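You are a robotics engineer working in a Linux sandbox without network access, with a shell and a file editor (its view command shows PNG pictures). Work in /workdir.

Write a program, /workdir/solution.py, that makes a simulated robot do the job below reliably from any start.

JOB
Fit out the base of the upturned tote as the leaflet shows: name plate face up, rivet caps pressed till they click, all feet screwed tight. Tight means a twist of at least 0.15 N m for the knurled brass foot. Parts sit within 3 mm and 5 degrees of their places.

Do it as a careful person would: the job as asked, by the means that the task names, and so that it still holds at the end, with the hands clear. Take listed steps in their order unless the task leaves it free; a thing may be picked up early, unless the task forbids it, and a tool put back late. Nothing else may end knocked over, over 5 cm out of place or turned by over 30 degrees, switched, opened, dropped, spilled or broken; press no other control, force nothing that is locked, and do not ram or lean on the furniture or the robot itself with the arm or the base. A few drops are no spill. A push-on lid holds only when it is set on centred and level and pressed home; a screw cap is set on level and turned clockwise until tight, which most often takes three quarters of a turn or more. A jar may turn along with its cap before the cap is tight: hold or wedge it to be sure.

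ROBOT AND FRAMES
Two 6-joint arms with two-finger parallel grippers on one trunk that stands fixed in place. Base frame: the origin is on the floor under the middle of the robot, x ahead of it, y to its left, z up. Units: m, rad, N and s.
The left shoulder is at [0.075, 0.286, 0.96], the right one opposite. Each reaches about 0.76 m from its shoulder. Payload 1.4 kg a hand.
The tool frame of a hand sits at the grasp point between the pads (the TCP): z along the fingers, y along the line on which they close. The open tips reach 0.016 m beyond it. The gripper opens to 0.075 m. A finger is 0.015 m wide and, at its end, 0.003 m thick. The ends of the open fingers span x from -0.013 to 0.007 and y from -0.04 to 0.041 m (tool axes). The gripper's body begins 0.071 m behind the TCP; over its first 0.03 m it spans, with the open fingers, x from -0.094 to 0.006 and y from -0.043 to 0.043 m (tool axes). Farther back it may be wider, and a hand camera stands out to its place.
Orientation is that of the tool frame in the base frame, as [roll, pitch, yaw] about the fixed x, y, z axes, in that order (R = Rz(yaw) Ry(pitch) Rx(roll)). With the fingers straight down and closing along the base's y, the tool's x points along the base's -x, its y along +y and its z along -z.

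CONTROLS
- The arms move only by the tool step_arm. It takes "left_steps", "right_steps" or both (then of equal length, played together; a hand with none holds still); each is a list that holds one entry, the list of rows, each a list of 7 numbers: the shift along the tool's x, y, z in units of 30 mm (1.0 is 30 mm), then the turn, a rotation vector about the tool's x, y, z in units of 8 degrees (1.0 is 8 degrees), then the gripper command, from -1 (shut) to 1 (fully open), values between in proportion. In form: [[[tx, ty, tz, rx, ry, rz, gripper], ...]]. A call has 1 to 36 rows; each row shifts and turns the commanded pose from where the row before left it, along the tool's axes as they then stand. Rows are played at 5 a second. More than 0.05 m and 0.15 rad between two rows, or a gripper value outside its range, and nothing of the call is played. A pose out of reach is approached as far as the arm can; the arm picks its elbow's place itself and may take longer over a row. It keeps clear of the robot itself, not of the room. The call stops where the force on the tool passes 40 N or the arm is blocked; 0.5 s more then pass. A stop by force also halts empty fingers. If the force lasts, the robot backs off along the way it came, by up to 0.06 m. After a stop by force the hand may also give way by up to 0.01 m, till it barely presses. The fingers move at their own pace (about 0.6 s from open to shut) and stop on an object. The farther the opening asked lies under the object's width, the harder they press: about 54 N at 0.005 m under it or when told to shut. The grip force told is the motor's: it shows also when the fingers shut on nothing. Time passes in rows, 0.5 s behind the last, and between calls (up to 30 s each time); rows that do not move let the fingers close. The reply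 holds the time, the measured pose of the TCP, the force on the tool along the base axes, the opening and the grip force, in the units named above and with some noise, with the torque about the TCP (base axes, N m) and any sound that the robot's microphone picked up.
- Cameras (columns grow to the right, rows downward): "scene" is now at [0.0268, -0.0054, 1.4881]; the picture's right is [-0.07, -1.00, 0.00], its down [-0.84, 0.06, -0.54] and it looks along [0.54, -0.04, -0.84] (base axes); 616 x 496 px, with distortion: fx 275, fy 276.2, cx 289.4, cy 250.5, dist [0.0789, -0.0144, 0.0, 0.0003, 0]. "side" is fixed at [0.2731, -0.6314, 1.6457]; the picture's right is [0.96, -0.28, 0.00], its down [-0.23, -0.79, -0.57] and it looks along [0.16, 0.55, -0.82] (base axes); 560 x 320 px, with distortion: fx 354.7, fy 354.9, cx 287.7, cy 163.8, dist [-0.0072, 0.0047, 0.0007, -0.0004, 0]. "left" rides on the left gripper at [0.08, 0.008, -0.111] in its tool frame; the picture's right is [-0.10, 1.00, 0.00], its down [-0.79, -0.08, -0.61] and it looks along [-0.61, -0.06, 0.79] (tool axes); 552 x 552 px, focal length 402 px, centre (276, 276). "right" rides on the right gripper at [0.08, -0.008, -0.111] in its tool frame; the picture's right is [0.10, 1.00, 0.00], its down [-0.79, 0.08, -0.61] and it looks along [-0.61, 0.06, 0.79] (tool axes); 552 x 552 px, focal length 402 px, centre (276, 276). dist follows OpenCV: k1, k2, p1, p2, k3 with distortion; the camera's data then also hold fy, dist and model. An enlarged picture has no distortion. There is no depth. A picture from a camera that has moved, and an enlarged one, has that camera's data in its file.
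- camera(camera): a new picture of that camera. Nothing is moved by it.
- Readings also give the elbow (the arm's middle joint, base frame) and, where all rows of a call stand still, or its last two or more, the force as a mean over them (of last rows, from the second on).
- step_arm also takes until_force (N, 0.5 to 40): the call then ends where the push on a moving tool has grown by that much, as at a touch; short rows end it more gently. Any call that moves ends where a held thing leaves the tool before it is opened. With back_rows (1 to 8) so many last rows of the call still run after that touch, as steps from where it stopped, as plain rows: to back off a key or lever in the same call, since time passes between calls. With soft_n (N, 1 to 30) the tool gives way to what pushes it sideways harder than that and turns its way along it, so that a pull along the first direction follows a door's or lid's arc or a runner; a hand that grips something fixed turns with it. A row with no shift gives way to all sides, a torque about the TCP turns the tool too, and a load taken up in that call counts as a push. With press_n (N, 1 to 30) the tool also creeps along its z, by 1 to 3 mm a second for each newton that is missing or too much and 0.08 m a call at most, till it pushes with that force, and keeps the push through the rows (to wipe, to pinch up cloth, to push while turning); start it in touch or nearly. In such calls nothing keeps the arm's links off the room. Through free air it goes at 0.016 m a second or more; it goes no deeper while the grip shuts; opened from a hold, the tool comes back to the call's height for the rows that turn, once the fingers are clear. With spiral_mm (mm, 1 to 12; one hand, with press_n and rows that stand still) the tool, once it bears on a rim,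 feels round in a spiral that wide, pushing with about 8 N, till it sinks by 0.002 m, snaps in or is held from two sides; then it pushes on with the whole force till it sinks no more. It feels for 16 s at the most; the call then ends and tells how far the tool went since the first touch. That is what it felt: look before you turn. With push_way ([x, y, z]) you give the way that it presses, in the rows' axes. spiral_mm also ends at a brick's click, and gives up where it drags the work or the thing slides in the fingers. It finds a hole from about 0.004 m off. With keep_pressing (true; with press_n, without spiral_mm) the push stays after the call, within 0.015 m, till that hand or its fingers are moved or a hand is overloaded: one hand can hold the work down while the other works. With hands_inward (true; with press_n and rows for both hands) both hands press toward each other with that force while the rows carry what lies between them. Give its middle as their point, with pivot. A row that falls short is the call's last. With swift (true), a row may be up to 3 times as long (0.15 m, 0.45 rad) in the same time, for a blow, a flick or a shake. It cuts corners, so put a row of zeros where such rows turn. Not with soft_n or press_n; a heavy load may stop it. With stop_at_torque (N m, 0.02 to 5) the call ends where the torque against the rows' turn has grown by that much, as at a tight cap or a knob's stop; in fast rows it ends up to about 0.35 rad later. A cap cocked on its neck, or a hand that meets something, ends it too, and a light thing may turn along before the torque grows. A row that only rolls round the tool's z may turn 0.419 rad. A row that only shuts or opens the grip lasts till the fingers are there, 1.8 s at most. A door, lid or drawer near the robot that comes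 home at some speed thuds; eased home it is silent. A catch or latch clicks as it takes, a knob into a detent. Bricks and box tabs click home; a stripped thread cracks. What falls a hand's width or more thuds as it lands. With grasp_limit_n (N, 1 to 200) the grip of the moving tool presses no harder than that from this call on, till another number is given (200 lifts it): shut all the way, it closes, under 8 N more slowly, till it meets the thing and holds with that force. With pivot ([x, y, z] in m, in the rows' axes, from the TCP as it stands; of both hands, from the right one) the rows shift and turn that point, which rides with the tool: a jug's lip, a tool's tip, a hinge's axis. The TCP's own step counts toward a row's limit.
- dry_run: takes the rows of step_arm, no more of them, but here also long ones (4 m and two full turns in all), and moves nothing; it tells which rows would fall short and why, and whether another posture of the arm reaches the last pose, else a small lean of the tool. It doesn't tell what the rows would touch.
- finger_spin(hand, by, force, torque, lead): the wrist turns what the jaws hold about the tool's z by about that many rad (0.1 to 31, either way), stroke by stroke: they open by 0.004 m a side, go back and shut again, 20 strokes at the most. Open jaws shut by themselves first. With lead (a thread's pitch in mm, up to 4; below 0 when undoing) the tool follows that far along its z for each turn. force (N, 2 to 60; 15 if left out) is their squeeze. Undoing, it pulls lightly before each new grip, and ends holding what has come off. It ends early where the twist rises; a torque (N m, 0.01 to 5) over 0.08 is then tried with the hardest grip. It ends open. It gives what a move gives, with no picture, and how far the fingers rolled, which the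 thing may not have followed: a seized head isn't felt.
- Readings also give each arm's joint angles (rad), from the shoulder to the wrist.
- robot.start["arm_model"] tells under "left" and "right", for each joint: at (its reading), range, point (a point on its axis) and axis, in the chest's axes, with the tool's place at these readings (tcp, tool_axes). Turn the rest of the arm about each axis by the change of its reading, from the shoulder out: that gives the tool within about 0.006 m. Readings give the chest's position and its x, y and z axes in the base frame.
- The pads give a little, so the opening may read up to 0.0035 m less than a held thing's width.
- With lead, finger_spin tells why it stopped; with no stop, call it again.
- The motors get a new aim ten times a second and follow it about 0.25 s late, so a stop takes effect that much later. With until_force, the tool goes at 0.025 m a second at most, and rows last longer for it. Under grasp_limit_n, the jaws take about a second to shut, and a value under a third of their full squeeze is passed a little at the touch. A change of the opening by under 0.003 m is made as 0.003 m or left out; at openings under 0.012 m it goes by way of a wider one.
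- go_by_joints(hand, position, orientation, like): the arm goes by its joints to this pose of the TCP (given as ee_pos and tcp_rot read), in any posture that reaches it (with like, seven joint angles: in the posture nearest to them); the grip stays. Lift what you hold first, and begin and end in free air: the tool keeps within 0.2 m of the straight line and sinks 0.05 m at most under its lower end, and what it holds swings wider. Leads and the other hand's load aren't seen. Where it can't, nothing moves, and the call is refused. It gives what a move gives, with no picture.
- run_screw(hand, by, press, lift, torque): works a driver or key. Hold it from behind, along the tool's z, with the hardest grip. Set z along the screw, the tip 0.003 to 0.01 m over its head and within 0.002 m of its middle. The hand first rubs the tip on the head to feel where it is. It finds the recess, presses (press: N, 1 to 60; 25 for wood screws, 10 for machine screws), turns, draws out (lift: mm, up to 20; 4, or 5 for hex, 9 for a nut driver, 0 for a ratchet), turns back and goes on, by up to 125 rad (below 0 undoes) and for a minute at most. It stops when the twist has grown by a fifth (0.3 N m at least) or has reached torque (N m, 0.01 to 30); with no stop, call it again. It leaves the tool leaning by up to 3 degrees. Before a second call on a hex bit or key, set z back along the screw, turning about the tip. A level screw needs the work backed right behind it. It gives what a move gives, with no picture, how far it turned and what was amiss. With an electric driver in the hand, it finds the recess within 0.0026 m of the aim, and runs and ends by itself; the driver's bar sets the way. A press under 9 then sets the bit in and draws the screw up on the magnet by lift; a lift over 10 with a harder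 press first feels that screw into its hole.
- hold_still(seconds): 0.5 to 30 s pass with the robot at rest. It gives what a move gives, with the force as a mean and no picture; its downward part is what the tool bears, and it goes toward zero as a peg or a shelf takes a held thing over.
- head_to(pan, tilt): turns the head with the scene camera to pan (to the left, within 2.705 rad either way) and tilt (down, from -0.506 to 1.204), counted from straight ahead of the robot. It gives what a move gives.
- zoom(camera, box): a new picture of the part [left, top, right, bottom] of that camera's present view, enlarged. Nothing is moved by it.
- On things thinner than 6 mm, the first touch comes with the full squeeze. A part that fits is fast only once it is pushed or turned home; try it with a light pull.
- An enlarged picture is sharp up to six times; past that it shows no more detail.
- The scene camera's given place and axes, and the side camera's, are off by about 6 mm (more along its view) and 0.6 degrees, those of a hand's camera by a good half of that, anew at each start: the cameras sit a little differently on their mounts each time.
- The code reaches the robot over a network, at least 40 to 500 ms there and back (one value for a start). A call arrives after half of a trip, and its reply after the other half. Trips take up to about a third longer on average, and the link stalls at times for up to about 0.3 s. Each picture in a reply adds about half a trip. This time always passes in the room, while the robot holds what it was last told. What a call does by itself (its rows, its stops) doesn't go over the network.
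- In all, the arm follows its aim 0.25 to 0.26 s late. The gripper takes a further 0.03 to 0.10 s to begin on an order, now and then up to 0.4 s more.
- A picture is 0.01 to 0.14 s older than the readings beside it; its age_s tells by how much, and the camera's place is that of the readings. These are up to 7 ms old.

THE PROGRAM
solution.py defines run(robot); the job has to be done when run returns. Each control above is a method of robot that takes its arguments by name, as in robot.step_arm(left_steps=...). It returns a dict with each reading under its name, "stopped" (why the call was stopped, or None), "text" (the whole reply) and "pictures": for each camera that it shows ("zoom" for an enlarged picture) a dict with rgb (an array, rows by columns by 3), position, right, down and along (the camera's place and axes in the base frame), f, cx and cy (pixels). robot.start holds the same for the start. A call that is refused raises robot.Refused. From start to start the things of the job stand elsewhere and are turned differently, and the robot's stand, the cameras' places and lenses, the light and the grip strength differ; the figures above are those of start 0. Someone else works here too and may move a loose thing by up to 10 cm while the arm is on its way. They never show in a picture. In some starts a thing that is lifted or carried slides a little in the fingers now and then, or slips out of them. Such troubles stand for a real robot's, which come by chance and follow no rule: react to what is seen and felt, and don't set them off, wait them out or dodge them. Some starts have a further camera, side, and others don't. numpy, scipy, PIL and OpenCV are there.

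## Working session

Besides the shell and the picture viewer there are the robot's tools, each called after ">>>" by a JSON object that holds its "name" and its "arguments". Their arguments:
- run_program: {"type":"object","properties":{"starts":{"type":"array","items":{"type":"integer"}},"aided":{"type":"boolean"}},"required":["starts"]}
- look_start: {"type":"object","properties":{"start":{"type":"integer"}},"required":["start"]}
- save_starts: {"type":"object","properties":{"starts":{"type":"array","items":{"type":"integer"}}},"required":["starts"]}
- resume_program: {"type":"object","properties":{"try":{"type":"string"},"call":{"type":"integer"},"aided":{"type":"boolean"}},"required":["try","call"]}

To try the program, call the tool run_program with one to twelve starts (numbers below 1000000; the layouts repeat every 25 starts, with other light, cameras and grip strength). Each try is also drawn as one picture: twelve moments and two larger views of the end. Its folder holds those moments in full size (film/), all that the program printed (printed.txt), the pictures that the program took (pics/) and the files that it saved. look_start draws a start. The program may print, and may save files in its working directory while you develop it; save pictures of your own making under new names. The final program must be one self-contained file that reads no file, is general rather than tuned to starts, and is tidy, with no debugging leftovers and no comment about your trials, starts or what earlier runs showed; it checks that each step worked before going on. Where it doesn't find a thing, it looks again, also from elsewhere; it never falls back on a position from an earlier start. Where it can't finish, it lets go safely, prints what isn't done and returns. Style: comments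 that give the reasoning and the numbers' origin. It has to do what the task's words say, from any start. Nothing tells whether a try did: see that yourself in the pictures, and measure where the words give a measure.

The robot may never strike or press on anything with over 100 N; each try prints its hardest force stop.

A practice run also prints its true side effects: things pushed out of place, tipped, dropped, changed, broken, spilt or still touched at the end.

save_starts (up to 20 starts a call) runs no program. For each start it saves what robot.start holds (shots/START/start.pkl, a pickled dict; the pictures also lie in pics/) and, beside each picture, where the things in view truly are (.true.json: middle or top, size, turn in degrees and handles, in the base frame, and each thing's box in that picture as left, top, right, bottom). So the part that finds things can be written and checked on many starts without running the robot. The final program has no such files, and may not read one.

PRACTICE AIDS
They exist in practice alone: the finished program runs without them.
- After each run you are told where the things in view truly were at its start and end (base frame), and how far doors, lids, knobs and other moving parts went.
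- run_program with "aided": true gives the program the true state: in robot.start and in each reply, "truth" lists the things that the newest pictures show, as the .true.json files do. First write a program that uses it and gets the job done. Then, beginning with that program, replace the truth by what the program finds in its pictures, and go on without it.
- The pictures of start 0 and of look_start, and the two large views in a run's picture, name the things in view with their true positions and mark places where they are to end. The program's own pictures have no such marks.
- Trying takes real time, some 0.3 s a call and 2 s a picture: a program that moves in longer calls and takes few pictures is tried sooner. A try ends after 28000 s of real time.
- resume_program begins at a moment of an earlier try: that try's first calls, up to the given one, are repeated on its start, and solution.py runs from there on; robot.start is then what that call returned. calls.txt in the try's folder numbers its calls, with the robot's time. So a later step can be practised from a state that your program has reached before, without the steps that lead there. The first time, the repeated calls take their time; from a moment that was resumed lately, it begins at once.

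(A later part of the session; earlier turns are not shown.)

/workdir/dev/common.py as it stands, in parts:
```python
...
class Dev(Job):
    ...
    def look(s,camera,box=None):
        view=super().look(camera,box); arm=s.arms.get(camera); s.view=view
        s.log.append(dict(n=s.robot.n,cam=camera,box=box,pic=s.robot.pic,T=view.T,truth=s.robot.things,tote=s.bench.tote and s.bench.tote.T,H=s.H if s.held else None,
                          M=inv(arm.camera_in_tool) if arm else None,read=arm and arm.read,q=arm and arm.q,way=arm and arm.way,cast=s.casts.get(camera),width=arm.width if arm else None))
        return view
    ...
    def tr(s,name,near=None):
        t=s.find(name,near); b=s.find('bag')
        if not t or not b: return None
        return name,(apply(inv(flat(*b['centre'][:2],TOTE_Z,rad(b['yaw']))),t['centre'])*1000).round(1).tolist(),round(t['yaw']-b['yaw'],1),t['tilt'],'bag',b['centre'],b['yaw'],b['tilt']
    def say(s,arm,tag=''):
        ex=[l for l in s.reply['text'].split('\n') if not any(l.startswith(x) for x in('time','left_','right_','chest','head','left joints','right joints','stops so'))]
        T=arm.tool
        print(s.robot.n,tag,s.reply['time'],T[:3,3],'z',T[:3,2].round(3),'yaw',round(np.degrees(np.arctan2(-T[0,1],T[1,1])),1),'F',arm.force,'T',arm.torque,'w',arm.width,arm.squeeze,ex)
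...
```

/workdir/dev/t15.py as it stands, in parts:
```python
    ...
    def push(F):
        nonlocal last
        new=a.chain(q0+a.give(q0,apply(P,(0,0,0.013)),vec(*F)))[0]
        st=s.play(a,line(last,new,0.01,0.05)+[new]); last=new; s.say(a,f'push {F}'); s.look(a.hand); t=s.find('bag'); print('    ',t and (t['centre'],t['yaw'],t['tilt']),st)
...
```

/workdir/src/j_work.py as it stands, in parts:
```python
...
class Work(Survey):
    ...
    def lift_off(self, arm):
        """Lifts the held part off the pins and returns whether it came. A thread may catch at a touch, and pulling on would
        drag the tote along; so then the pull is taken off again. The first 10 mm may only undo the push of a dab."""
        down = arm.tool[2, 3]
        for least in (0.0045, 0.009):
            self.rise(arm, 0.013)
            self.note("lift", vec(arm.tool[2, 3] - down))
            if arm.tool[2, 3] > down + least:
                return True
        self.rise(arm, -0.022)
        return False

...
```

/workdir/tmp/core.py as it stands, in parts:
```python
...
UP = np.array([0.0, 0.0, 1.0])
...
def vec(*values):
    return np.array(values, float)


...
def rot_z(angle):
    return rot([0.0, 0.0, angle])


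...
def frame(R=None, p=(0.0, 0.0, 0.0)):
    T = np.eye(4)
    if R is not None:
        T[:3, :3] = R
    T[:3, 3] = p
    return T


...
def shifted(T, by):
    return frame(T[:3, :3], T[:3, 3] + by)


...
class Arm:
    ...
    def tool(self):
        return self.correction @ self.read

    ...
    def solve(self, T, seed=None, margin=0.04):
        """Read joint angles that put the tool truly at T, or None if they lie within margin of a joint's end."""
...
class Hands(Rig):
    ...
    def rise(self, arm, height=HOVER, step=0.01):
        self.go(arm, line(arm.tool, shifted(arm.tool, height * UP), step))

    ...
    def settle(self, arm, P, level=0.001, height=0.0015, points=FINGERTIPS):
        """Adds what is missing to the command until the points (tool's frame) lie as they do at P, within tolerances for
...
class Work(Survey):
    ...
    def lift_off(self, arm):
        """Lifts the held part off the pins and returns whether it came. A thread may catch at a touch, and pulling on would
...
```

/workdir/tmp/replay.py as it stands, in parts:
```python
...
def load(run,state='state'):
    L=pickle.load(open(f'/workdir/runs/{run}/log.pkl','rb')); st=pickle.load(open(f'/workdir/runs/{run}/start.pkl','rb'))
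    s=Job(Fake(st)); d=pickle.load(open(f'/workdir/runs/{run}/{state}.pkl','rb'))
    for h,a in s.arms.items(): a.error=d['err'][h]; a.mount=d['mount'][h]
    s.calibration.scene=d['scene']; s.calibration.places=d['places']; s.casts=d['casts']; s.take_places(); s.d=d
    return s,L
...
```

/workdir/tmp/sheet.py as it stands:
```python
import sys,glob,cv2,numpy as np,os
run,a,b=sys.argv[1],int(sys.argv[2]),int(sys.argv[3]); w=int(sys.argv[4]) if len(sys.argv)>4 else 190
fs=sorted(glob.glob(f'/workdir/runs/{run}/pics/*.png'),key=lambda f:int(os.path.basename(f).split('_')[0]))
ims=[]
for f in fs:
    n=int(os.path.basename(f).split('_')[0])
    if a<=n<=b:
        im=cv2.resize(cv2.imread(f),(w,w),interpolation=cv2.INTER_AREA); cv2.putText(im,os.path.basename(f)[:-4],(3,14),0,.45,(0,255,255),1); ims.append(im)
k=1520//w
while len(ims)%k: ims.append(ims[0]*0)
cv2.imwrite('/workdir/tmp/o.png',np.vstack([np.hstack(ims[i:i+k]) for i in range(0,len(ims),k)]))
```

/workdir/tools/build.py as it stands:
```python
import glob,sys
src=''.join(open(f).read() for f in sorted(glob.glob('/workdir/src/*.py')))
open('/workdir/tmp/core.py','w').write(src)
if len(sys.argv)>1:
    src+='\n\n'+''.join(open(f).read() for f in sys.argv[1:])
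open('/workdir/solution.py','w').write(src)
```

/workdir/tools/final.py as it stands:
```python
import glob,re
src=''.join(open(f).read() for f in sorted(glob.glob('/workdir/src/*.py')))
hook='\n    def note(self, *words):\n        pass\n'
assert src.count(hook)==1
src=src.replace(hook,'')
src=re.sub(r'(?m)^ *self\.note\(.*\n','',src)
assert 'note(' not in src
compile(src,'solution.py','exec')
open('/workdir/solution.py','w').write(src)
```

>>> {"name": "run_program", "arguments": {"starts": [816138,19], "aided": true}}

```text
start 816138: the program ran to its end; ended at 258 s after 96 calls; force stops 0; side effects: none; picture: runs/063_start816138/film.png
truly, at the start (base frame, m): upturned tote bag middle [0.564, -0.044, 0.818], turned 79.0 degrees; leather runner middle [0.437, 0.255, 0.759], turned -90.0 degrees; leather runner middle [0.503, 0.255, 0.759], turned -90.0 degrees; brass name plate middle [0.5, -0.245, 0.758], turned -90.0 degrees; rivet cap middle [0.418, -0.182, 0.754], turned -97.0 degrees; rivet cap middle [0.422, -0.27, 0.754], turned 110.0 degrees; knurled brass foot middle [0.56, 0.199, 0.757], turned -149.0 degrees; knurled brass foot middle [0.366, 0.235, 0.757], turned -140.0 degrees; knurled brass foot middle [0.278, -0.149, 0.757], turned -116.0 degrees; knurled brass foot middle [0.521, -0.325, 0.757], turned -12.0 degrees; tote job board middle [0.425, 0.0, 0.748], turned -90.0 degrees
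truly, at the end (base frame, m): upturned tote bag middle [0.526, -0.043, 0.818], turned 95.0 degrees; leather runner middle [0.437, 0.255, 0.759], turned -90.0 degrees; leather runner middle [0.503, 0.255, 0.759], turned -90.0 degrees; brass name plate middle [0.5, -0.245, 0.758], turned -90.0 degrees; rivet cap middle [0.418, -0.182, 0.754], turned -97.0 degrees; rivet cap middle [0.422, -0.27, 0.754], turned 110.0 degrees; knurled brass foot middle [0.56, 0.199, 0.757], turned -149.0 degrees; knurled brass foot middle [0.366, 0.235, 0.757], turned -140.0 degrees; knurled brass foot middle [0.278, -0.149, 0.757], turned -116.0 degrees; knurled brass foot middle [0.521, -0.325, 0.757], turned -12.0 degrees
60 off [-0.001   0.0039  0.    ] 0.007798218093724569
kept state at call 60
60 runner [526.0, -40.1] -86 [2.18, 0.75]
60 runner [536.8, -13.9] -86 [2.5, 0.72]
60 runner [536.8, -13.9] -101 [2.36, 1.17]
60 runner [526.0, -40.1] -101 [1.97, 1.22]
60 places [10.4, 5.3, 4.2, 5.7, 11.7, 4.1] [0.0, 0.05, 0.05, 0.0]
60 room [-37.0, 0.0] 15
60 aside foot [557.1, 202.9, 749.0] 0.05 0.05 False
60 aside cap [418.1, -179.2, 749.0] 0.0 0.05 False
60 aside cap [422.7, -267.2, 749.0] 0.0 0.0 False
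60 walk [[-1.8, -1.9, 0.0], [-72.2, 1.9, 0.0]]
63 first right [5.0, 5.0, 5.0] [[-0.6, -1.3, -2.7], [-0.9, -1.4, -2.5], [-0.5, -1.3, -2.7]]
65 swing [0.0, 0.0, 0.0] [0.0, 0.0, 8.0] [-2.5, -2.3, 0.5]
66 swing [1.0, 1.1, 4.2] [0.0, 0.0, 9.5] [-5.2, -5.6, -15.0]
67 swing [0.9, 0.6, 4.9] [-1.0, -0.2, 9.7] [12.9, 9.7, -8.1]
68 swing [0.2, 1.0, 4.1] [-2.0, -0.2, 9.8] [4.4, 1.8, -9.5]
69 swing [-2.2, 1.1, 3.9] [-2.8, -0.5, 10.0] [4.7, 0.9, -11.1]
70 swing [-2.7, 1.3, 4.3] [-3.2, -0.6, 10.3] [8.2, 3.1, -9.4]
71 swing [-6.3, 1.4, 4.4] [-4.0, -0.9, 10.5] [8.8, 4.6, -9.8]
72 swing [-9.0, 1.5, 4.5] [-4.1, -1.1, 10.7] [8.0, 3.8, -10.8]
73 swing [-12.5, 1.4, 4.1] [-4.4, -1.3, 10.9] [7.5, 4.4, -9.5]
74 swing [-16.2, 1.3, 5.0] [-4.5, -1.4, 11.1] [13.8, 9.5, -11.2]
75 swing [-19.4, 1.0, 4.0] [-4.6, -1.6, 11.1] [2.6, -0.5, -11.5]
76 swing [-23.8, 0.7, 4.6] [-4.7, -1.8, 11.4] [8.3, 4.2, -10.5]
77 swing [-27.5, 0.4, 4.4] [-4.6, -1.9, 11.6] [6.6, 4.1, -10.7]
78 swing [-31.6, -0.2, 4.8] [-4.6, -2.1, 11.7] [8.0, 4.6, -9.7]
79 swing [-36.6, -0.8, 4.5] [-4.6, -2.2, 11.8] [7.7, 5.6, -9.7]
80 swing [-40.6, -1.5, 4.6] [-4.3, -2.4, 11.9] [7.2, 5.0, -9.3]
81 swing [-44.9, -2.5, 4.8] [-4.2, -2.5, 12.0] [3.1, 0.9, -11.3]
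82 swing [-50.0, -3.5, 4.8] [-4.1, -2.6, 12.1] [6.4, 5.2, -10.1]
83 swing [-54.2, -4.9, 5.4] [-3.8, -2.8, 12.1] [9.4, 7.7, -8.7]
84 swing [-58.5, -7.9, 5.2] [-3.6, -2.9, 12.0] [10.0, 8.5, -10.2]
95 walk [[1.2, -0.7, 0.0], [1.5, -0.7, 0.0]]
95 aside foot [557.1, 202.9, 749.0] 0.05 0.05 False
95 aside cap [418.1, -179.2, 749.0] 0.05 0.05 False
95 aside cap [422.7, -267.2, 749.0] 0.0 0.0 False
('bag', [0.0, 0.0, -56.5], 0.0, 0, 'bag', [0.526, -0.043, 0.818], 95.0, 0)
[0.539, 0.467, 0.555, 0.493]

start 19: the program ran to its end; ended at 246 s after 105 calls; force stops 0; side effects: none; picture: runs/063_start19/film.png
truly, at the start (base frame, m): upturned tote bag middle [0.543, -0.069, 0.818], turned -90.0 degrees; leather runner middle [0.437, 0.205, 0.759], turned -90.0 degrees; leather runner middle [0.503, 0.205, 0.759], turned -90.0 degrees; brass name plate middle [0.5, -0.295, 0.758], turned -90.0 degrees; rivet cap middle [0.321, -0.17, 0.754], turned -4.0 degrees; rivet cap middle [0.462, -0.366, 0.754], turned 154.0 degrees; knurled brass foot middle [0.386, 0.096, 0.757], turned -169.0 degrees; knurled brass foot middle [0.4, -0.153, 0.757], turned 50.0 degrees; knurled brass foot middle [0.47, -0.413, 0.757], turned -43.0 degrees; knurled brass foot middle [0.542, -0.349, 0.757], turned 89.0 degrees; tote job board middle [0.425, -0.05, 0.748], turned -90.0 degrees
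truly, at the end (base frame, m): upturned tote bag middle [0.505, -0.075, 0.818], turned -75.0 degrees; leather runner middle [0.437, 0.205, 0.759], turned -90.0 degrees; leather runner middle [0.503, 0.205, 0.759], turned -90.0 degrees; brass name plate middle [0.5, -0.295, 0.758], turned -90.0 degrees; rivet cap middle [0.321, -0.17, 0.754], turned -4.0 degrees; rivet cap middle [0.462, -0.366, 0.754], turned 154.0 degrees; knurled brass foot middle [0.386, 0.096, 0.757], turned -169.0 degrees; knurled brass foot middle [0.4, -0.153, 0.757], turned 50.0 degrees; knurled brass foot middle [0.47, -0.413, 0.757], turned -43.0 degrees; knurled brass foot middle [0.542, -0.349, 0.757], turned 89.0 degrees
68 off [ 0.0062 -0.0039  0.    ] -0.00973296203189511
kept state at call 68
68 runner [512.2, -72.9] -76 [1.52, 0.64]
68 places [6.3, 4.4, 9.1, 4.0, 5.2, 8.5] [0.0, 0.0, 0.1, 0.0]
68 room [-37.0, 0.0] 15
68 aside foot [393.8, 93.6, 749.0] 0.0 0.0 False
68 aside foot [405.4, -155.5, 749.0] 0.0 0.1 False
68 aside foot [545.5, -352.9, 749.0] 0.0 0.0 False
68 walk [[-2.0, 4.3, 0.0], [-72.0, -4.3, 0.0]]
71 first right [5.0, 5.0, 4.0] [[-0.6, -1.7, 1.4], [-0.7, -1.8, 1.5], [-0.5, -1.7, 1.2]]
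74 swing [0.0, 0.0, 0.0] [0.0, 0.0, 8.0] [-2.8, -2.0, 0.0]
75 swing [1.6, 0.5, 2.3] [0.0, 0.0, 9.5] [-9.9, -7.0, -13.7]
76 swing [0.4, 1.0, 3.4] [-1.0, -0.2, 10.3] [8.2, 4.9, -9.0]
77 swing [-0.5, 0.6, 2.9] [-1.7, -0.6, 10.8] [6.9, 3.2, -8.0]
78 swing [-2.8, 0.5, 3.0] [-2.4, -0.7, 11.4] [8.3, 4.8, -8.4]
79 swing [-4.7, -0.2, 2.8] [-2.8, -0.9, 12.0] [5.1, 2.5, -8.2]
80 swing [-9.6, -1.5, 3.6] [-3.3, -0.9, 12.6] [12.5, 8.7, -9.5]
81 swing [-16.1, -3.6, 3.1] [-3.1, -0.8, 13.1] [6.0, 4.6, -9.6]
82 swing [-21.6, -5.7, 3.1] [-2.4, -0.5, 13.7] [2.8, -0.1, -11.4]
83 swing [-28.0, -8.4, 4.1] [-2.0, -0.2, 14.2] [12.0, 8.3, -10.1]
84 swing [-32.0, -10.1, 4.4] [-1.4, 0.3, 14.5] [8.9, 5.8, -9.0]
85 swing [-36.7, -11.8, 4.8] [-1.4, 0.6, 14.7] [13.1, 6.9, -11.4]
86 swing [-39.3, -13.2, 4.1] [-1.2, 0.9, 14.7] [5.1, 1.7, -11.2]
87 swing [-42.1, -14.0, 4.2] [-1.6, 1.2, 15.0] [4.4, -2.1, -13.9]
88 swing [-44.4, -14.5, 3.5] [-1.9, 1.5, 15.3] [0.1, -4.8, -15.1]
89 swing [-46.4, -15.5, 4.7] [-2.3, 1.7, 15.7] [12.3, 5.9, -13.4]
90 swing [-49.2, -16.7, 4.1] [-2.8, 2.1, 15.8] [7.3, 0.4, -12.6]
91 swing [-53.0, -17.6, 4.4] [-3.0, 2.7, 16.1] [12.0, 3.1, -10.8]
92 swing [-55.4, -16.0, 3.6] [-3.0, 3.4, 16.2] [8.8, -0.3, -11.8]
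93 swing [-57.4, -13.2, 3.6] [-3.1, 3.7, 16.6] [-1.4, -7.9, -16.7]
104 walk [[3.6, 5.8, 0.0], [-0.4, 4.8, 0.0]]
104 aside foot [393.8, 93.6, 749.0] 0.0 0.0 False
104 aside foot [405.4, -155.5, 749.0] 0.1 0.1 False
104 aside foot [545.5, -352.9, 749.0] 0.0 0.0 False
104 aside cap [326.3, -171.7, 749.0] 0.0 0.0 False
104 aside cap [465.3, -369.1, 749.0] 0.0 0.0 False
('bag', [0.0, 0.0, -56.5], 0.0, 0, 'bag', [0.505, -0.075, 0.818], -75.0, 0)
[0.528, 0.454, 0.547, 0.494]
```

>>> {"name": "resume_program", "arguments": {"try": "061_start104006", "call": 607, "aided": true}}

```text
start 104006: the program ran to its end; ended at 995 s after 19 calls; force stops 0; side effects: ft foot3 is still touched; picture: runs/064_start104006/film.png
truly, at the start (base frame, m): upturned tote bag middle [0.423, -0.066, 0.818], turned -95.0 degrees; leather runner middle [0.438, 0.209, 0.759], turned -95.0 degrees; leather runner middle [0.503, 0.203, 0.759], turned -95.0 degrees; brass name plate middle [0.458, -0.295, 0.758], turned -95.0 degrees; rivet cap middle [0.277, -0.255, 0.754], turned 58.0 degrees; rivet cap middle [0.373, -0.359, 0.754], turned 152.0 degrees; knurled brass foot middle [0.3, 0.144, 0.757], turned -100.0 degrees; knurled brass foot middle [0.292, 0.272, 0.757], turned 9.0 degrees; knurled brass foot middle [0.549, -0.019, 0.757], turned 49.0 degrees; knurled brass foot middle [0.288, -0.364, 0.757], turned -153.0 degrees; tote job board middle [0.404, -0.045, 0.748], turned -95.0 degrees
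truly, at the end (base frame, m): upturned tote bag middle [0.396, -0.041, 0.818], turned -96.0 degrees; leather runner middle [0.433, -0.044, 0.876], turned -96.0 degrees; leather runner middle [0.359, -0.037, 0.876], turned -96.0 degrees; brass name plate middle [0.396, -0.041, 0.875], turned -95.0 degrees; rivet cap middle [0.393, -0.072, 0.883], turned 142.0 degrees; rivet cap middle [0.399, -0.01, 0.883], turned 18.0 degrees; knurled brass foot middle [0.441, 0.04, 0.887], turned 81.0 degrees; knurled brass foot middle [0.292, 0.272, 0.757], turned 9.0 degrees; knurled brass foot middle [0.549, -0.018, 0.757], turned 49.0 degrees; knurled brass foot middle [0.425, -0.13, 0.961], turned -70.0 degrees; tote job board middle [0.404, -0.044, 0.748], turned -95.0 degrees; tote leaflet middle [0.742, -0.001, 0.873], turned -85.0 degrees
3 begin 987.1 [ 0.4205 -0.124   0.9004] z [-0.016  0.015 -1.   ] yaw -35.0 F [2.14 1.02 3.1 ] T [-0.13  0.14  0.07] w 0.0201 38.2 []
5 lift [3.5]
6 lift [22.3]
came True
6 after 989.2 [ 0.4205 -0.1239  0.9227] z [-0.011  0.016 -1.   ] yaw -35.2 F [-0.5  0.  -1.8] T [ 0.03 -0.04  0.01] w 0.0201 38.2 []
('foot', [84.5, 38.0, 37.5], 26.0, 0, 'bag', [0.396, -0.041, 0.818], -96.0, 0)
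8 up 990.2 [ 0.4204 -0.1242  0.9314] z [-0.011  0.016 -1.   ] yaw -35.2 F [-2.1 -0.4 -1.6] T [ 0.04 -0.05 -0.01] w 0.0201 38.3 []
('foot', [84.5, 38.0, 46.5], 26.0, 1, 'bag', [0.396, -0.041, 0.818], -96.0, 0)
10 up 991.1 [ 0.4205 -0.1242  0.9396] z [-0.01   0.018 -1.   ] yaw -35.1 F [-0.9  0.5 -1.3] T [ 0.03 -0.03 -0.03] w 0.0201 37.6 []
('foot', [84.5, 38.0, 54.5], 26.0, 1, 'bag', [0.396, -0.041, 0.818], -96.0, 0)
12 up 992.0 [ 0.4195 -0.1245  0.9472] z [-0.014  0.016 -1.   ] yaw -35.1 F [-8.1 -2.7 -3.1] T [ 0.   -0.09 -0.05] w 0.0201 37.9 []
('foot', [84.6, 37.0, 62.5], 26.0, 1, 'bag', [0.396, -0.041, 0.818], -96.0, 0)
14 up 993.0 [ 0.4198 -0.1246  0.9547] z [-0.017  0.01  -1.   ] yaw -35.1 F [-7.7 -2.8 -3.5] T [ 0.02 -0.05  0.01] w 0.0201 38.6 []
('foot', [85.6, 37.1, 70.5], 26.0, 0, 'bag', [0.396, -0.041, 0.818], -96.0, 0)
16 up 993.9 [ 0.4202 -0.1243  0.9625] z [-0.017  0.012 -1.   ] yaw -35.1 F [-4.  -1.7 -4.2] T [ 0.01 -0.08  0.03] w 0.0201 38.6 []
('foot', [85.5, 38.1, 77.5], 26.0, 0, 'bag', [0.396, -0.041, 0.818], -96.0, 0)
18 up 994.8 [ 0.4208 -0.1243  0.9704] z [-0.015  0.011 -1.   ] yaw -35.1 F [-7.7 -2.7 -4. ] T [ 0.03 -0.07  0.05] w 0.0201 38.2 []
('foot', [85.5, 38.1, 86.5], 26.0, 0, 'bag', [0.396, -0.041, 0.818], -96.0, 0)
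```

```bash
cd /workdir; ls -la --time-style=full-iso runs/063_start19/printed.txt runs/064_start104006/printed.txt
```

```text
-rw-r--r-- 1 agent agent 2182 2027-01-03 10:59:34.216484535 +0000 runs/063_start19/printed.txt
-rw-r--r-- 1 agent agent 1641 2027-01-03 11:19:34.740528414 +0000 runs/064_start104006/printed.txt
```

```bash
cd /workdir && cat > dev/t23.py <<'E'
def run(robot):
    s=Dev(robot)
    a=s.arms['right']; a.jaw=0.0; s.working=a
    d=pickle.load(open('/workdir/tmp/e104006.pkl','rb'))
    for h in s.arms: s.arms[h].error=d[h]
    a.lead=-a.FRICTION*np.sign(a.solve(shifted(a.tool,0.01*UP),a.q)-a.solve(a.tool,a.q))
    P0=a.tool
    def show(t): s.say(a,t); s.look('right'); print('    ',s.tr('foot',a.tool[:3,3]))
    s.rise(a,0.013); show('rise')
    try: s.settle(a,frame(rot_z(-0.03)@P0[:3,:3],P0[:3,3]+vec(0.002,0.001,0.008)),0.0007,0.002)
    except Trouble as e: print(e)
    show('settled')
    print('came',s.lift_off(a)); show('after')
E
python3 tools/build.py dev/common.py dev/t23.py
```

```text
(no output)
```

>>> {"name": "resume_program", "arguments": {"try": "061_start104006", "call": 607, "aided": true}}

```text
start 104006: the program ran to its end; ended at 993 s after 12 calls; force stops 0; side effects: ft foot3 is still touched; picture: runs/065_start104006/film.png
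truly, at the start (base frame, m): upturned tote bag middle [0.423, -0.066, 0.818], turned -95.0 degrees; leather runner middle [0.438, 0.209, 0.759], turned -95.0 degrees; leather runner middle [0.503, 0.203, 0.759], turned -95.0 degrees; brass name plate middle [0.458, -0.295, 0.758], turned -95.0 degrees; rivet cap middle [0.277, -0.255, 0.754], turned 58.0 degrees; rivet cap middle [0.373, -0.359, 0.754], turned 152.0 degrees; knurled brass foot middle [0.3, 0.144, 0.757], turned -100.0 degrees; knurled brass foot middle [0.292, 0.272, 0.757], turned 9.0 degrees; knurled brass foot middle [0.549, -0.019, 0.757], turned 49.0 degrees; knurled brass foot middle [0.288, -0.364, 0.757], turned -153.0 degrees; tote job board middle [0.404, -0.045, 0.748], turned -95.0 degrees
truly, at the end (base frame, m): upturned tote bag middle [0.395, -0.041, 0.818], turned -96.0 degrees; leather runner middle [0.433, -0.044, 0.876], turned -96.0 degrees; leather runner middle [0.359, -0.037, 0.876], turned -96.0 degrees; brass name plate middle [0.396, -0.041, 0.875], turned -95.0 degrees; rivet cap middle [0.392, -0.072, 0.883], turned 142.0 degrees; rivet cap middle [0.399, -0.01, 0.883], turned 18.0 degrees; knurled brass foot middle [0.441, 0.04, 0.887], turned 81.0 degrees; knurled brass foot middle [0.292, 0.272, 0.757], turned 9.0 degrees; knurled brass foot middle [0.549, -0.018, 0.757], turned 49.0 degrees; knurled brass foot middle [0.424, -0.129, 0.891], turned -73.0 degrees; tote job board middle [0.404, -0.044, 0.748], turned -95.0 degrees; tote leaflet middle [0.742, -0.001, 0.873], turned -85.0 degrees
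3 rise 987.0 [ 0.4192 -0.1243  0.9018] z [-0.022  0.013 -1.   ] yaw -35.3 F [-2.9 -0.6 -6.7] T [ 0.11  0.08 -0.03] w 0.0201 38.5 []
     ('foot', [84.6, 37.0, 16.5], 26.0, 0, 'bag', [0.396, -0.041, 0.818], -96.0, 0)
the hand is held up
7 settled 989.7 [ 0.4202 -0.1241  0.9025] z [ 0.006  0.019 -1.   ] yaw -36.7 F [ 9.3  5.7 -2.8] T [-0.19  0.27  0.05] w 0.0201 38.2 []
     ('foot', [84.6, 37.0, 16.5], 24.0, 0, 'bag', [0.396, -0.041, 0.818], -96.0, 0)
9 lift [0.6]
10 lift [2.0]
came False
11 after 993.0 [ 0.4201 -0.1243  0.9025] z [-0.013  0.01  -1.   ] yaw -36.7 F [7.6 3.8 0.6] T [-0.14  0.16 -0.03] w 0.0201 37.7 []
     ('foot', [84.5, 38.0, 16.5], 23.0, 0, 'bag', [0.395, -0.041, 0.818], -96.0, 0)
```

```bash
cd /workdir && python3 - <<'E'
def sub(p,a,b):
    s=open(p).read(); assert s.count(a)==1,(p,a); open(p,'w').write(s.replace(a,b))
sub('src/j_work.py','''A thread may catch at a touch, and pulling on would
        drag the tote along; so then the pull is taken off again. The first 10 mm may only undo the push of a dab."""''','''A thread catches at a twist of two degrees, and
        pulling on would drag the tote along; so then the pull is taken off. The first 10 mm may only undo a dab's push."""''')
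E
python3 tools/final.py && cp solution.py final_v4.py && diff final_v3.py final_v4.py; python3 -c "import solution"
```

```text
1246,1247c1246,1247
<     for lean in sorted(LEANS[4:-1], key=abs):
<         if lean_cost(lean) + 1 > best[0]:
---
>     for lean in sorted(LEANS[4:], key=abs):
>         if lean_cost(lean) + 1 > best[0] or lean == LEANS[-1] and np.isfinite(best[0]):     # the flattest is a last resort
1983c1983
<             if chance > 0.92:
---
>             if chance > 0.92 or not self.lift_off(arm):
1985d1984
<             self.rise(arm, 0.013)
1987a1987,1997
>     def lift_off(self, arm):
>         """Lifts the held part off the pins and returns whether it came. A thread catches at a twist of two degrees, and
>         pulling on would drag the tote along; so then the pull is taken off. The first 10 mm may only undo a dab's push."""
>         down = arm.tool[2, 3]
>         for least in (0.0045, 0.009):
>             self.rise(arm, 0.013)
>             if arm.tool[2, 3] > down + least:
>                 return True
>         self.rise(arm, -0.022)
>         return False
> 
2182c2192,2193
<         places = places[:1] + [T for T in places[1:] if bench.inside_board(T[:3, 3]) > 0.07
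---
>         least = min(0.07, bench.inside_board(around[:3, 3]) + 0.01)     # if it overhangs the board, then less than it did
>         places = places[:1] + [T for T in places[1:] if bench.inside_board(T[:3, 3]) > least
2184,2185c2195,2196
<         # Strokes get short from 0.55 m on, and there are none beyond 0.61 m.
<         costs = np.array([sum((max(0.0, self.reach(p) - 0.55) / 0.025) ** 2 for p in apply(T, STUDS))
---
>         # Strokes get short from 0.55 m on, and end between 0.59 and 0.61 m, depending on the arm's error.
>         costs = np.array([sum((max(0.0, self.reach(p) - 0.55) / 0.02) ** 2 for p in apply(T, STUDS))
2324c2335,2336
<         if not self.held or not self.gripping(arm, self.held.kind):
---
>         at_pin = self.held and any(norm((arm.tool @ self.H - self.bench.tote.T @ at)[:3, 3]) < 0.02 for _, at in self.bench.pins())
>         if not self.held or not self.gripping(arm, self.held.kind) or at_pin and not self.lift_off(arm):
```

>>> {"name": "run_program", "arguments": {"starts": [63,766879,33837,310328]}}

```text
start 63: the program ran to its end; ended at 2194 s after 1213 calls; force stops 0; side effects: none; picture: runs/066_start63/film.png
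truly, at the start (base frame, m): upturned tote bag middle [0.564, -0.044, 0.818], turned 79.0 degrees; leather runner middle [0.437, 0.255, 0.759], turned -90.0 degrees; leather runner middle [0.503, 0.255, 0.759], turned -90.0 degrees; brass name plate middle [0.5, -0.245, 0.758], turned -90.0 degrees; rivet cap middle [0.418, -0.182, 0.754], turned -97.0 degrees; rivet cap middle [0.422, -0.27, 0.754], turned 110.0 degrees; knurled brass foot middle [0.56, 0.199, 0.757], turned -149.0 degrees; knurled brass foot middle [0.366, 0.235, 0.757], turned -140.0 degrees; knurled brass foot middle [0.278, -0.149, 0.757], turned -116.0 degrees; knurled brass foot middle [0.521, -0.325, 0.757], turned -12.0 degrees; tote job board middle [0.425, 0.0, 0.748], turned -90.0 degrees
truly, at the end (base frame, m): upturned tote bag middle [0.527, -0.048, 0.818], turned 94.0 degrees; leather runner middle [0.491, -0.052, 0.876], turned -86.0 degrees; leather runner middle [0.564, -0.047, 0.876], turned -86.0 degrees; brass name plate middle [0.527, -0.049, 0.875], turned -86.0 degrees; rivet cap middle [0.529, -0.079, 0.883], turned 137.0 degrees; rivet cap middle [0.525, -0.017, 0.883], turned -156.0 degrees; knurled brass foot middle [0.484, 0.034, 0.887], turned -103.0 degrees; knurled brass foot middle [0.558, 0.039, 0.887], turned -66.0 degrees; knurled brass foot middle [0.57, -0.131, 0.887], turned -164.0 degrees; knurled brass foot middle [0.496, -0.136, 0.887], turned -132.0 degrees
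Fitting a plate: a move was stopped: stopped in row 3 (right hand): the held thing left the tool; the commanded pose is now the measured one.
Fitting a plate: the way was cut short: stopped in row 5 (right hand): the held thing left the tool; the commanded pose is now the measured one.
Fitted a plate.
Fitted a cap.
Fitted a cap.
Fitted a runner.
Fitted a runner.
Fitting a foot: the hand is held up.
Fitted a foot.
Fitted a foot.
Fitted a foot.
Fitted a foot.
All parts are fitted.

start 766879: the program ran to its end; ended at 1962 s after 1083 calls; force stops 0; side effects: none; picture: runs/066_start766879/film.png
truly, at the start (base frame, m): upturned tote bag middle [0.452, -0.117, 0.818], turned -91.0 degrees; leather runner middle [0.447, 0.158, 0.759], turned -91.0 degrees; leather runner middle [0.513, 0.157, 0.759], turned -91.0 degrees; brass name plate middle [0.505, -0.343, 0.758], turned -91.0 degrees; rivet cap middle [0.554, -0.006, 0.754], turned 130.0 degrees; rivet cap middle [0.428, -0.454, 0.754], turned -19.0 degrees; knurled brass foot middle [0.581, 0.131, 0.757], turned 20.0 degrees; knurled brass foot middle [0.61, -0.049, 0.748], turned 121.0 degrees; knurled brass foot middle [0.324, -0.345, 0.757], turned 179.0 degrees; knurled brass foot middle [0.332, -0.286, 0.757], turned -16.0 degrees; tote job board middle [0.432, -0.097, 0.748], turned -91.0 degrees
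truly, at the end (base frame, m): upturned tote bag middle [0.418, -0.12, 0.818], turned -92.0 degrees; leather runner middle [0.455, -0.122, 0.876], turned -92.0 degrees; leather runner middle [0.381, -0.119, 0.876], turned -92.0 degrees; brass name plate middle [0.418, -0.12, 0.875], turned -92.0 degrees; rivet cap middle [0.417, -0.151, 0.883], turned 162.0 degrees; rivet cap middle [0.419, -0.089, 0.883], turned 67.0 degrees; knurled brass foot middle [0.452, -0.207, 0.887], turned 44.0 degrees; knurled brass foot middle [0.378, -0.204, 0.887], turned 17.0 degrees; knurled brass foot middle [0.458, -0.037, 0.887], turned 179.0 degrees; knurled brass foot middle [0.384, -0.034, 0.887], turned 70.0 degrees
Fitted a plate.
Fitted a cap.
Fitted a cap.
Fitted a runner.
Fitted a runner.
Fitted a foot.
Fitted a foot.
Fitted a foot.
Fitted a foot.
All parts are fitted.

start 33837: the program ran to its end; ended at 2419 s after 1344 calls; force stops 0; side effects: none; picture: runs/066_start33837/film.png
truly, at the start (base frame, m): upturned tote bag middle [0.534, -0.064, 0.818], turned -171.0 degrees; leather runner middle [0.48, 0.192, 0.759], turned -88.0 degrees; leather runner middle [0.546, 0.194, 0.759], turned -88.0 degrees; brass name plate middle [0.559, -0.305, 0.758], turned -88.0 degrees; rivet cap middle [0.623, -0.195, 0.754], turned 117.0 degrees; rivet cap middle [0.504, -0.288, 0.754], turned 79.0 degrees; knurled brass foot middle [0.357, 0.23, 0.757], turned -55.0 degrees; knurled brass foot middle [0.411, 0.2, 0.757], turned 132.0 degrees; knurled brass foot middle [0.481, -0.427, 0.757], turned -54.0 degrees; knurled brass foot middle [0.456, -0.314, 0.757], turned 64.0 degrees
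truly, at the end (base frame, m): upturned tote bag middle [0.51, -0.092, 0.818], turned -173.0 degrees; leather runner middle [0.515, -0.129, 0.876], turned -173.0 degrees; leather runner middle [0.505, -0.055, 0.876], turned 7.0 degrees; brass name plate middle [0.51, -0.091, 0.875], turned -173.0 degrees; rivet cap middle [0.479, -0.095, 0.883], turned 140.0 degrees; rivet cap middle [0.54, -0.088, 0.883], turned 83.0 degrees; knurled brass foot middle [0.421, -0.065, 0.887], turned -14.0 degrees; knurled brass foot middle [0.43, -0.138, 0.887], turned 133.0 degrees; knurled brass foot middle [0.59, -0.045, 0.887], turned 68.0 degrees; knurled brass foot middle [0.598, -0.118, 0.887], turned 53.0 degrees
Fitted a plate.
Fitting a cap: the cap is not where it was.
Fitted a cap.
Fitted a cap.
Fitting a runner: a move was stopped: stopped in row 3 (left hand): the held thing left the tool; the commanded pose is now the measured one.
Fitted a runner.
Fitted a runner.
Fitted a foot.
Fitted a foot.
Fitted a foot.
Fitted a foot.
All parts are fitted.

start 310328: the program ran to its end; ended at 2619 s after 1315 calls; force stops 0; side effects: none; picture: runs/066_start310328/film.png
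truly, at the start (base frame, m): upturned tote bag middle [0.495, -0.02, 0.818], turned -90.0 degrees; leather runner middle [0.487, 0.255, 0.759], turned -90.0 degrees; leather runner middle [0.553, 0.255, 0.759], turned -90.0 degrees; brass name plate middle [0.55, -0.245, 0.758], turned -90.0 degrees; rivet cap middle [0.356, -0.127, 0.754], turned 13.0 degrees; rivet cap middle [0.533, -0.307, 0.754], turned -165.0 degrees; knurled brass foot middle [0.369, 0.101, 0.757], turned 141.0 degrees; knurled brass foot middle [0.641, 0.023, 0.748], turned 110.0 degrees; knurled brass foot middle [0.457, -0.32, 0.757], turned 70.0 degrees; knurled brass foot middle [0.611, -0.103, 0.757], turned 162.0 degrees; tote job board middle [0.475, 0.0, 0.748], turned -90.0 degrees
truly, at the end (base frame, m): upturned tote bag middle [0.456, -0.021, 0.818], turned -90.0 degrees; leather runner middle [0.494, -0.02, 0.876], turned -90.0 degrees; leather runner middle [0.42, -0.022, 0.876], turned -90.0 degrees; brass name plate middle [0.457, -0.02, 0.875], turned -90.0 degrees; rivet cap middle [0.457, -0.052, 0.883], turned 71.0 degrees; rivet cap middle [0.456, 0.01, 0.883], turned 94.0 degrees; knurled brass foot middle [0.419, 0.064, 0.887], turned -154.0 degrees; knurled brass foot middle [0.493, 0.065, 0.887], turned 163.0 degrees; knurled brass foot middle [0.494, -0.105, 0.887], turned -54.0 degrees; knurled brass foot middle [0.42, -0.106, 0.887], turned 57.0 degrees
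Fitted a plate.
Fitted a cap.
Fitted a cap.
Fitted a runner.
Fitted a runner.
Fitting a foot: the hand is held up.
Fitted a foot.
Fitted a foot.
Fitted a foot.
Fitted a foot.
All parts are fitted.
```

```bash
cd /workdir; cmp solution.py final_v4.py && echo same; for r in 066_start63 066_start310328; do ls runs/$r/pics | grep scene.png | sort -n | tr '\n' ' '; echo; done
```

```text
same
000_scene.png 006_scene.png 106_scene.png 190_scene.png 207_scene.png 216_scene.png 238_scene.png 247_scene.png 502_scene.png 
000_scene.png 005_scene.png 083_scene.png 220_scene.png 247_scene.png 342_scene.png 376_scene.png 400_scene.png 738_scene.png 
```

```bash
cd /workdir && python3 tmp/sheet.py 066_start63 466 510 300 && cp tmp/o.png tmp/o1.png; python3 tmp/sheet.py 066_start310328 702 746 300; python3 -c "
import cv2,numpy as np
a,b=cv2.imread('tmp/o1.png'),cv2.imread('tmp/o.png'); cv2.imwrite('tmp/o.png',cv2.resize(np.vstack([a,b]),None,fx=0.8,fy=0.8,interpolation=cv2.INTER_AREA))"
```

```text
(no output)
```

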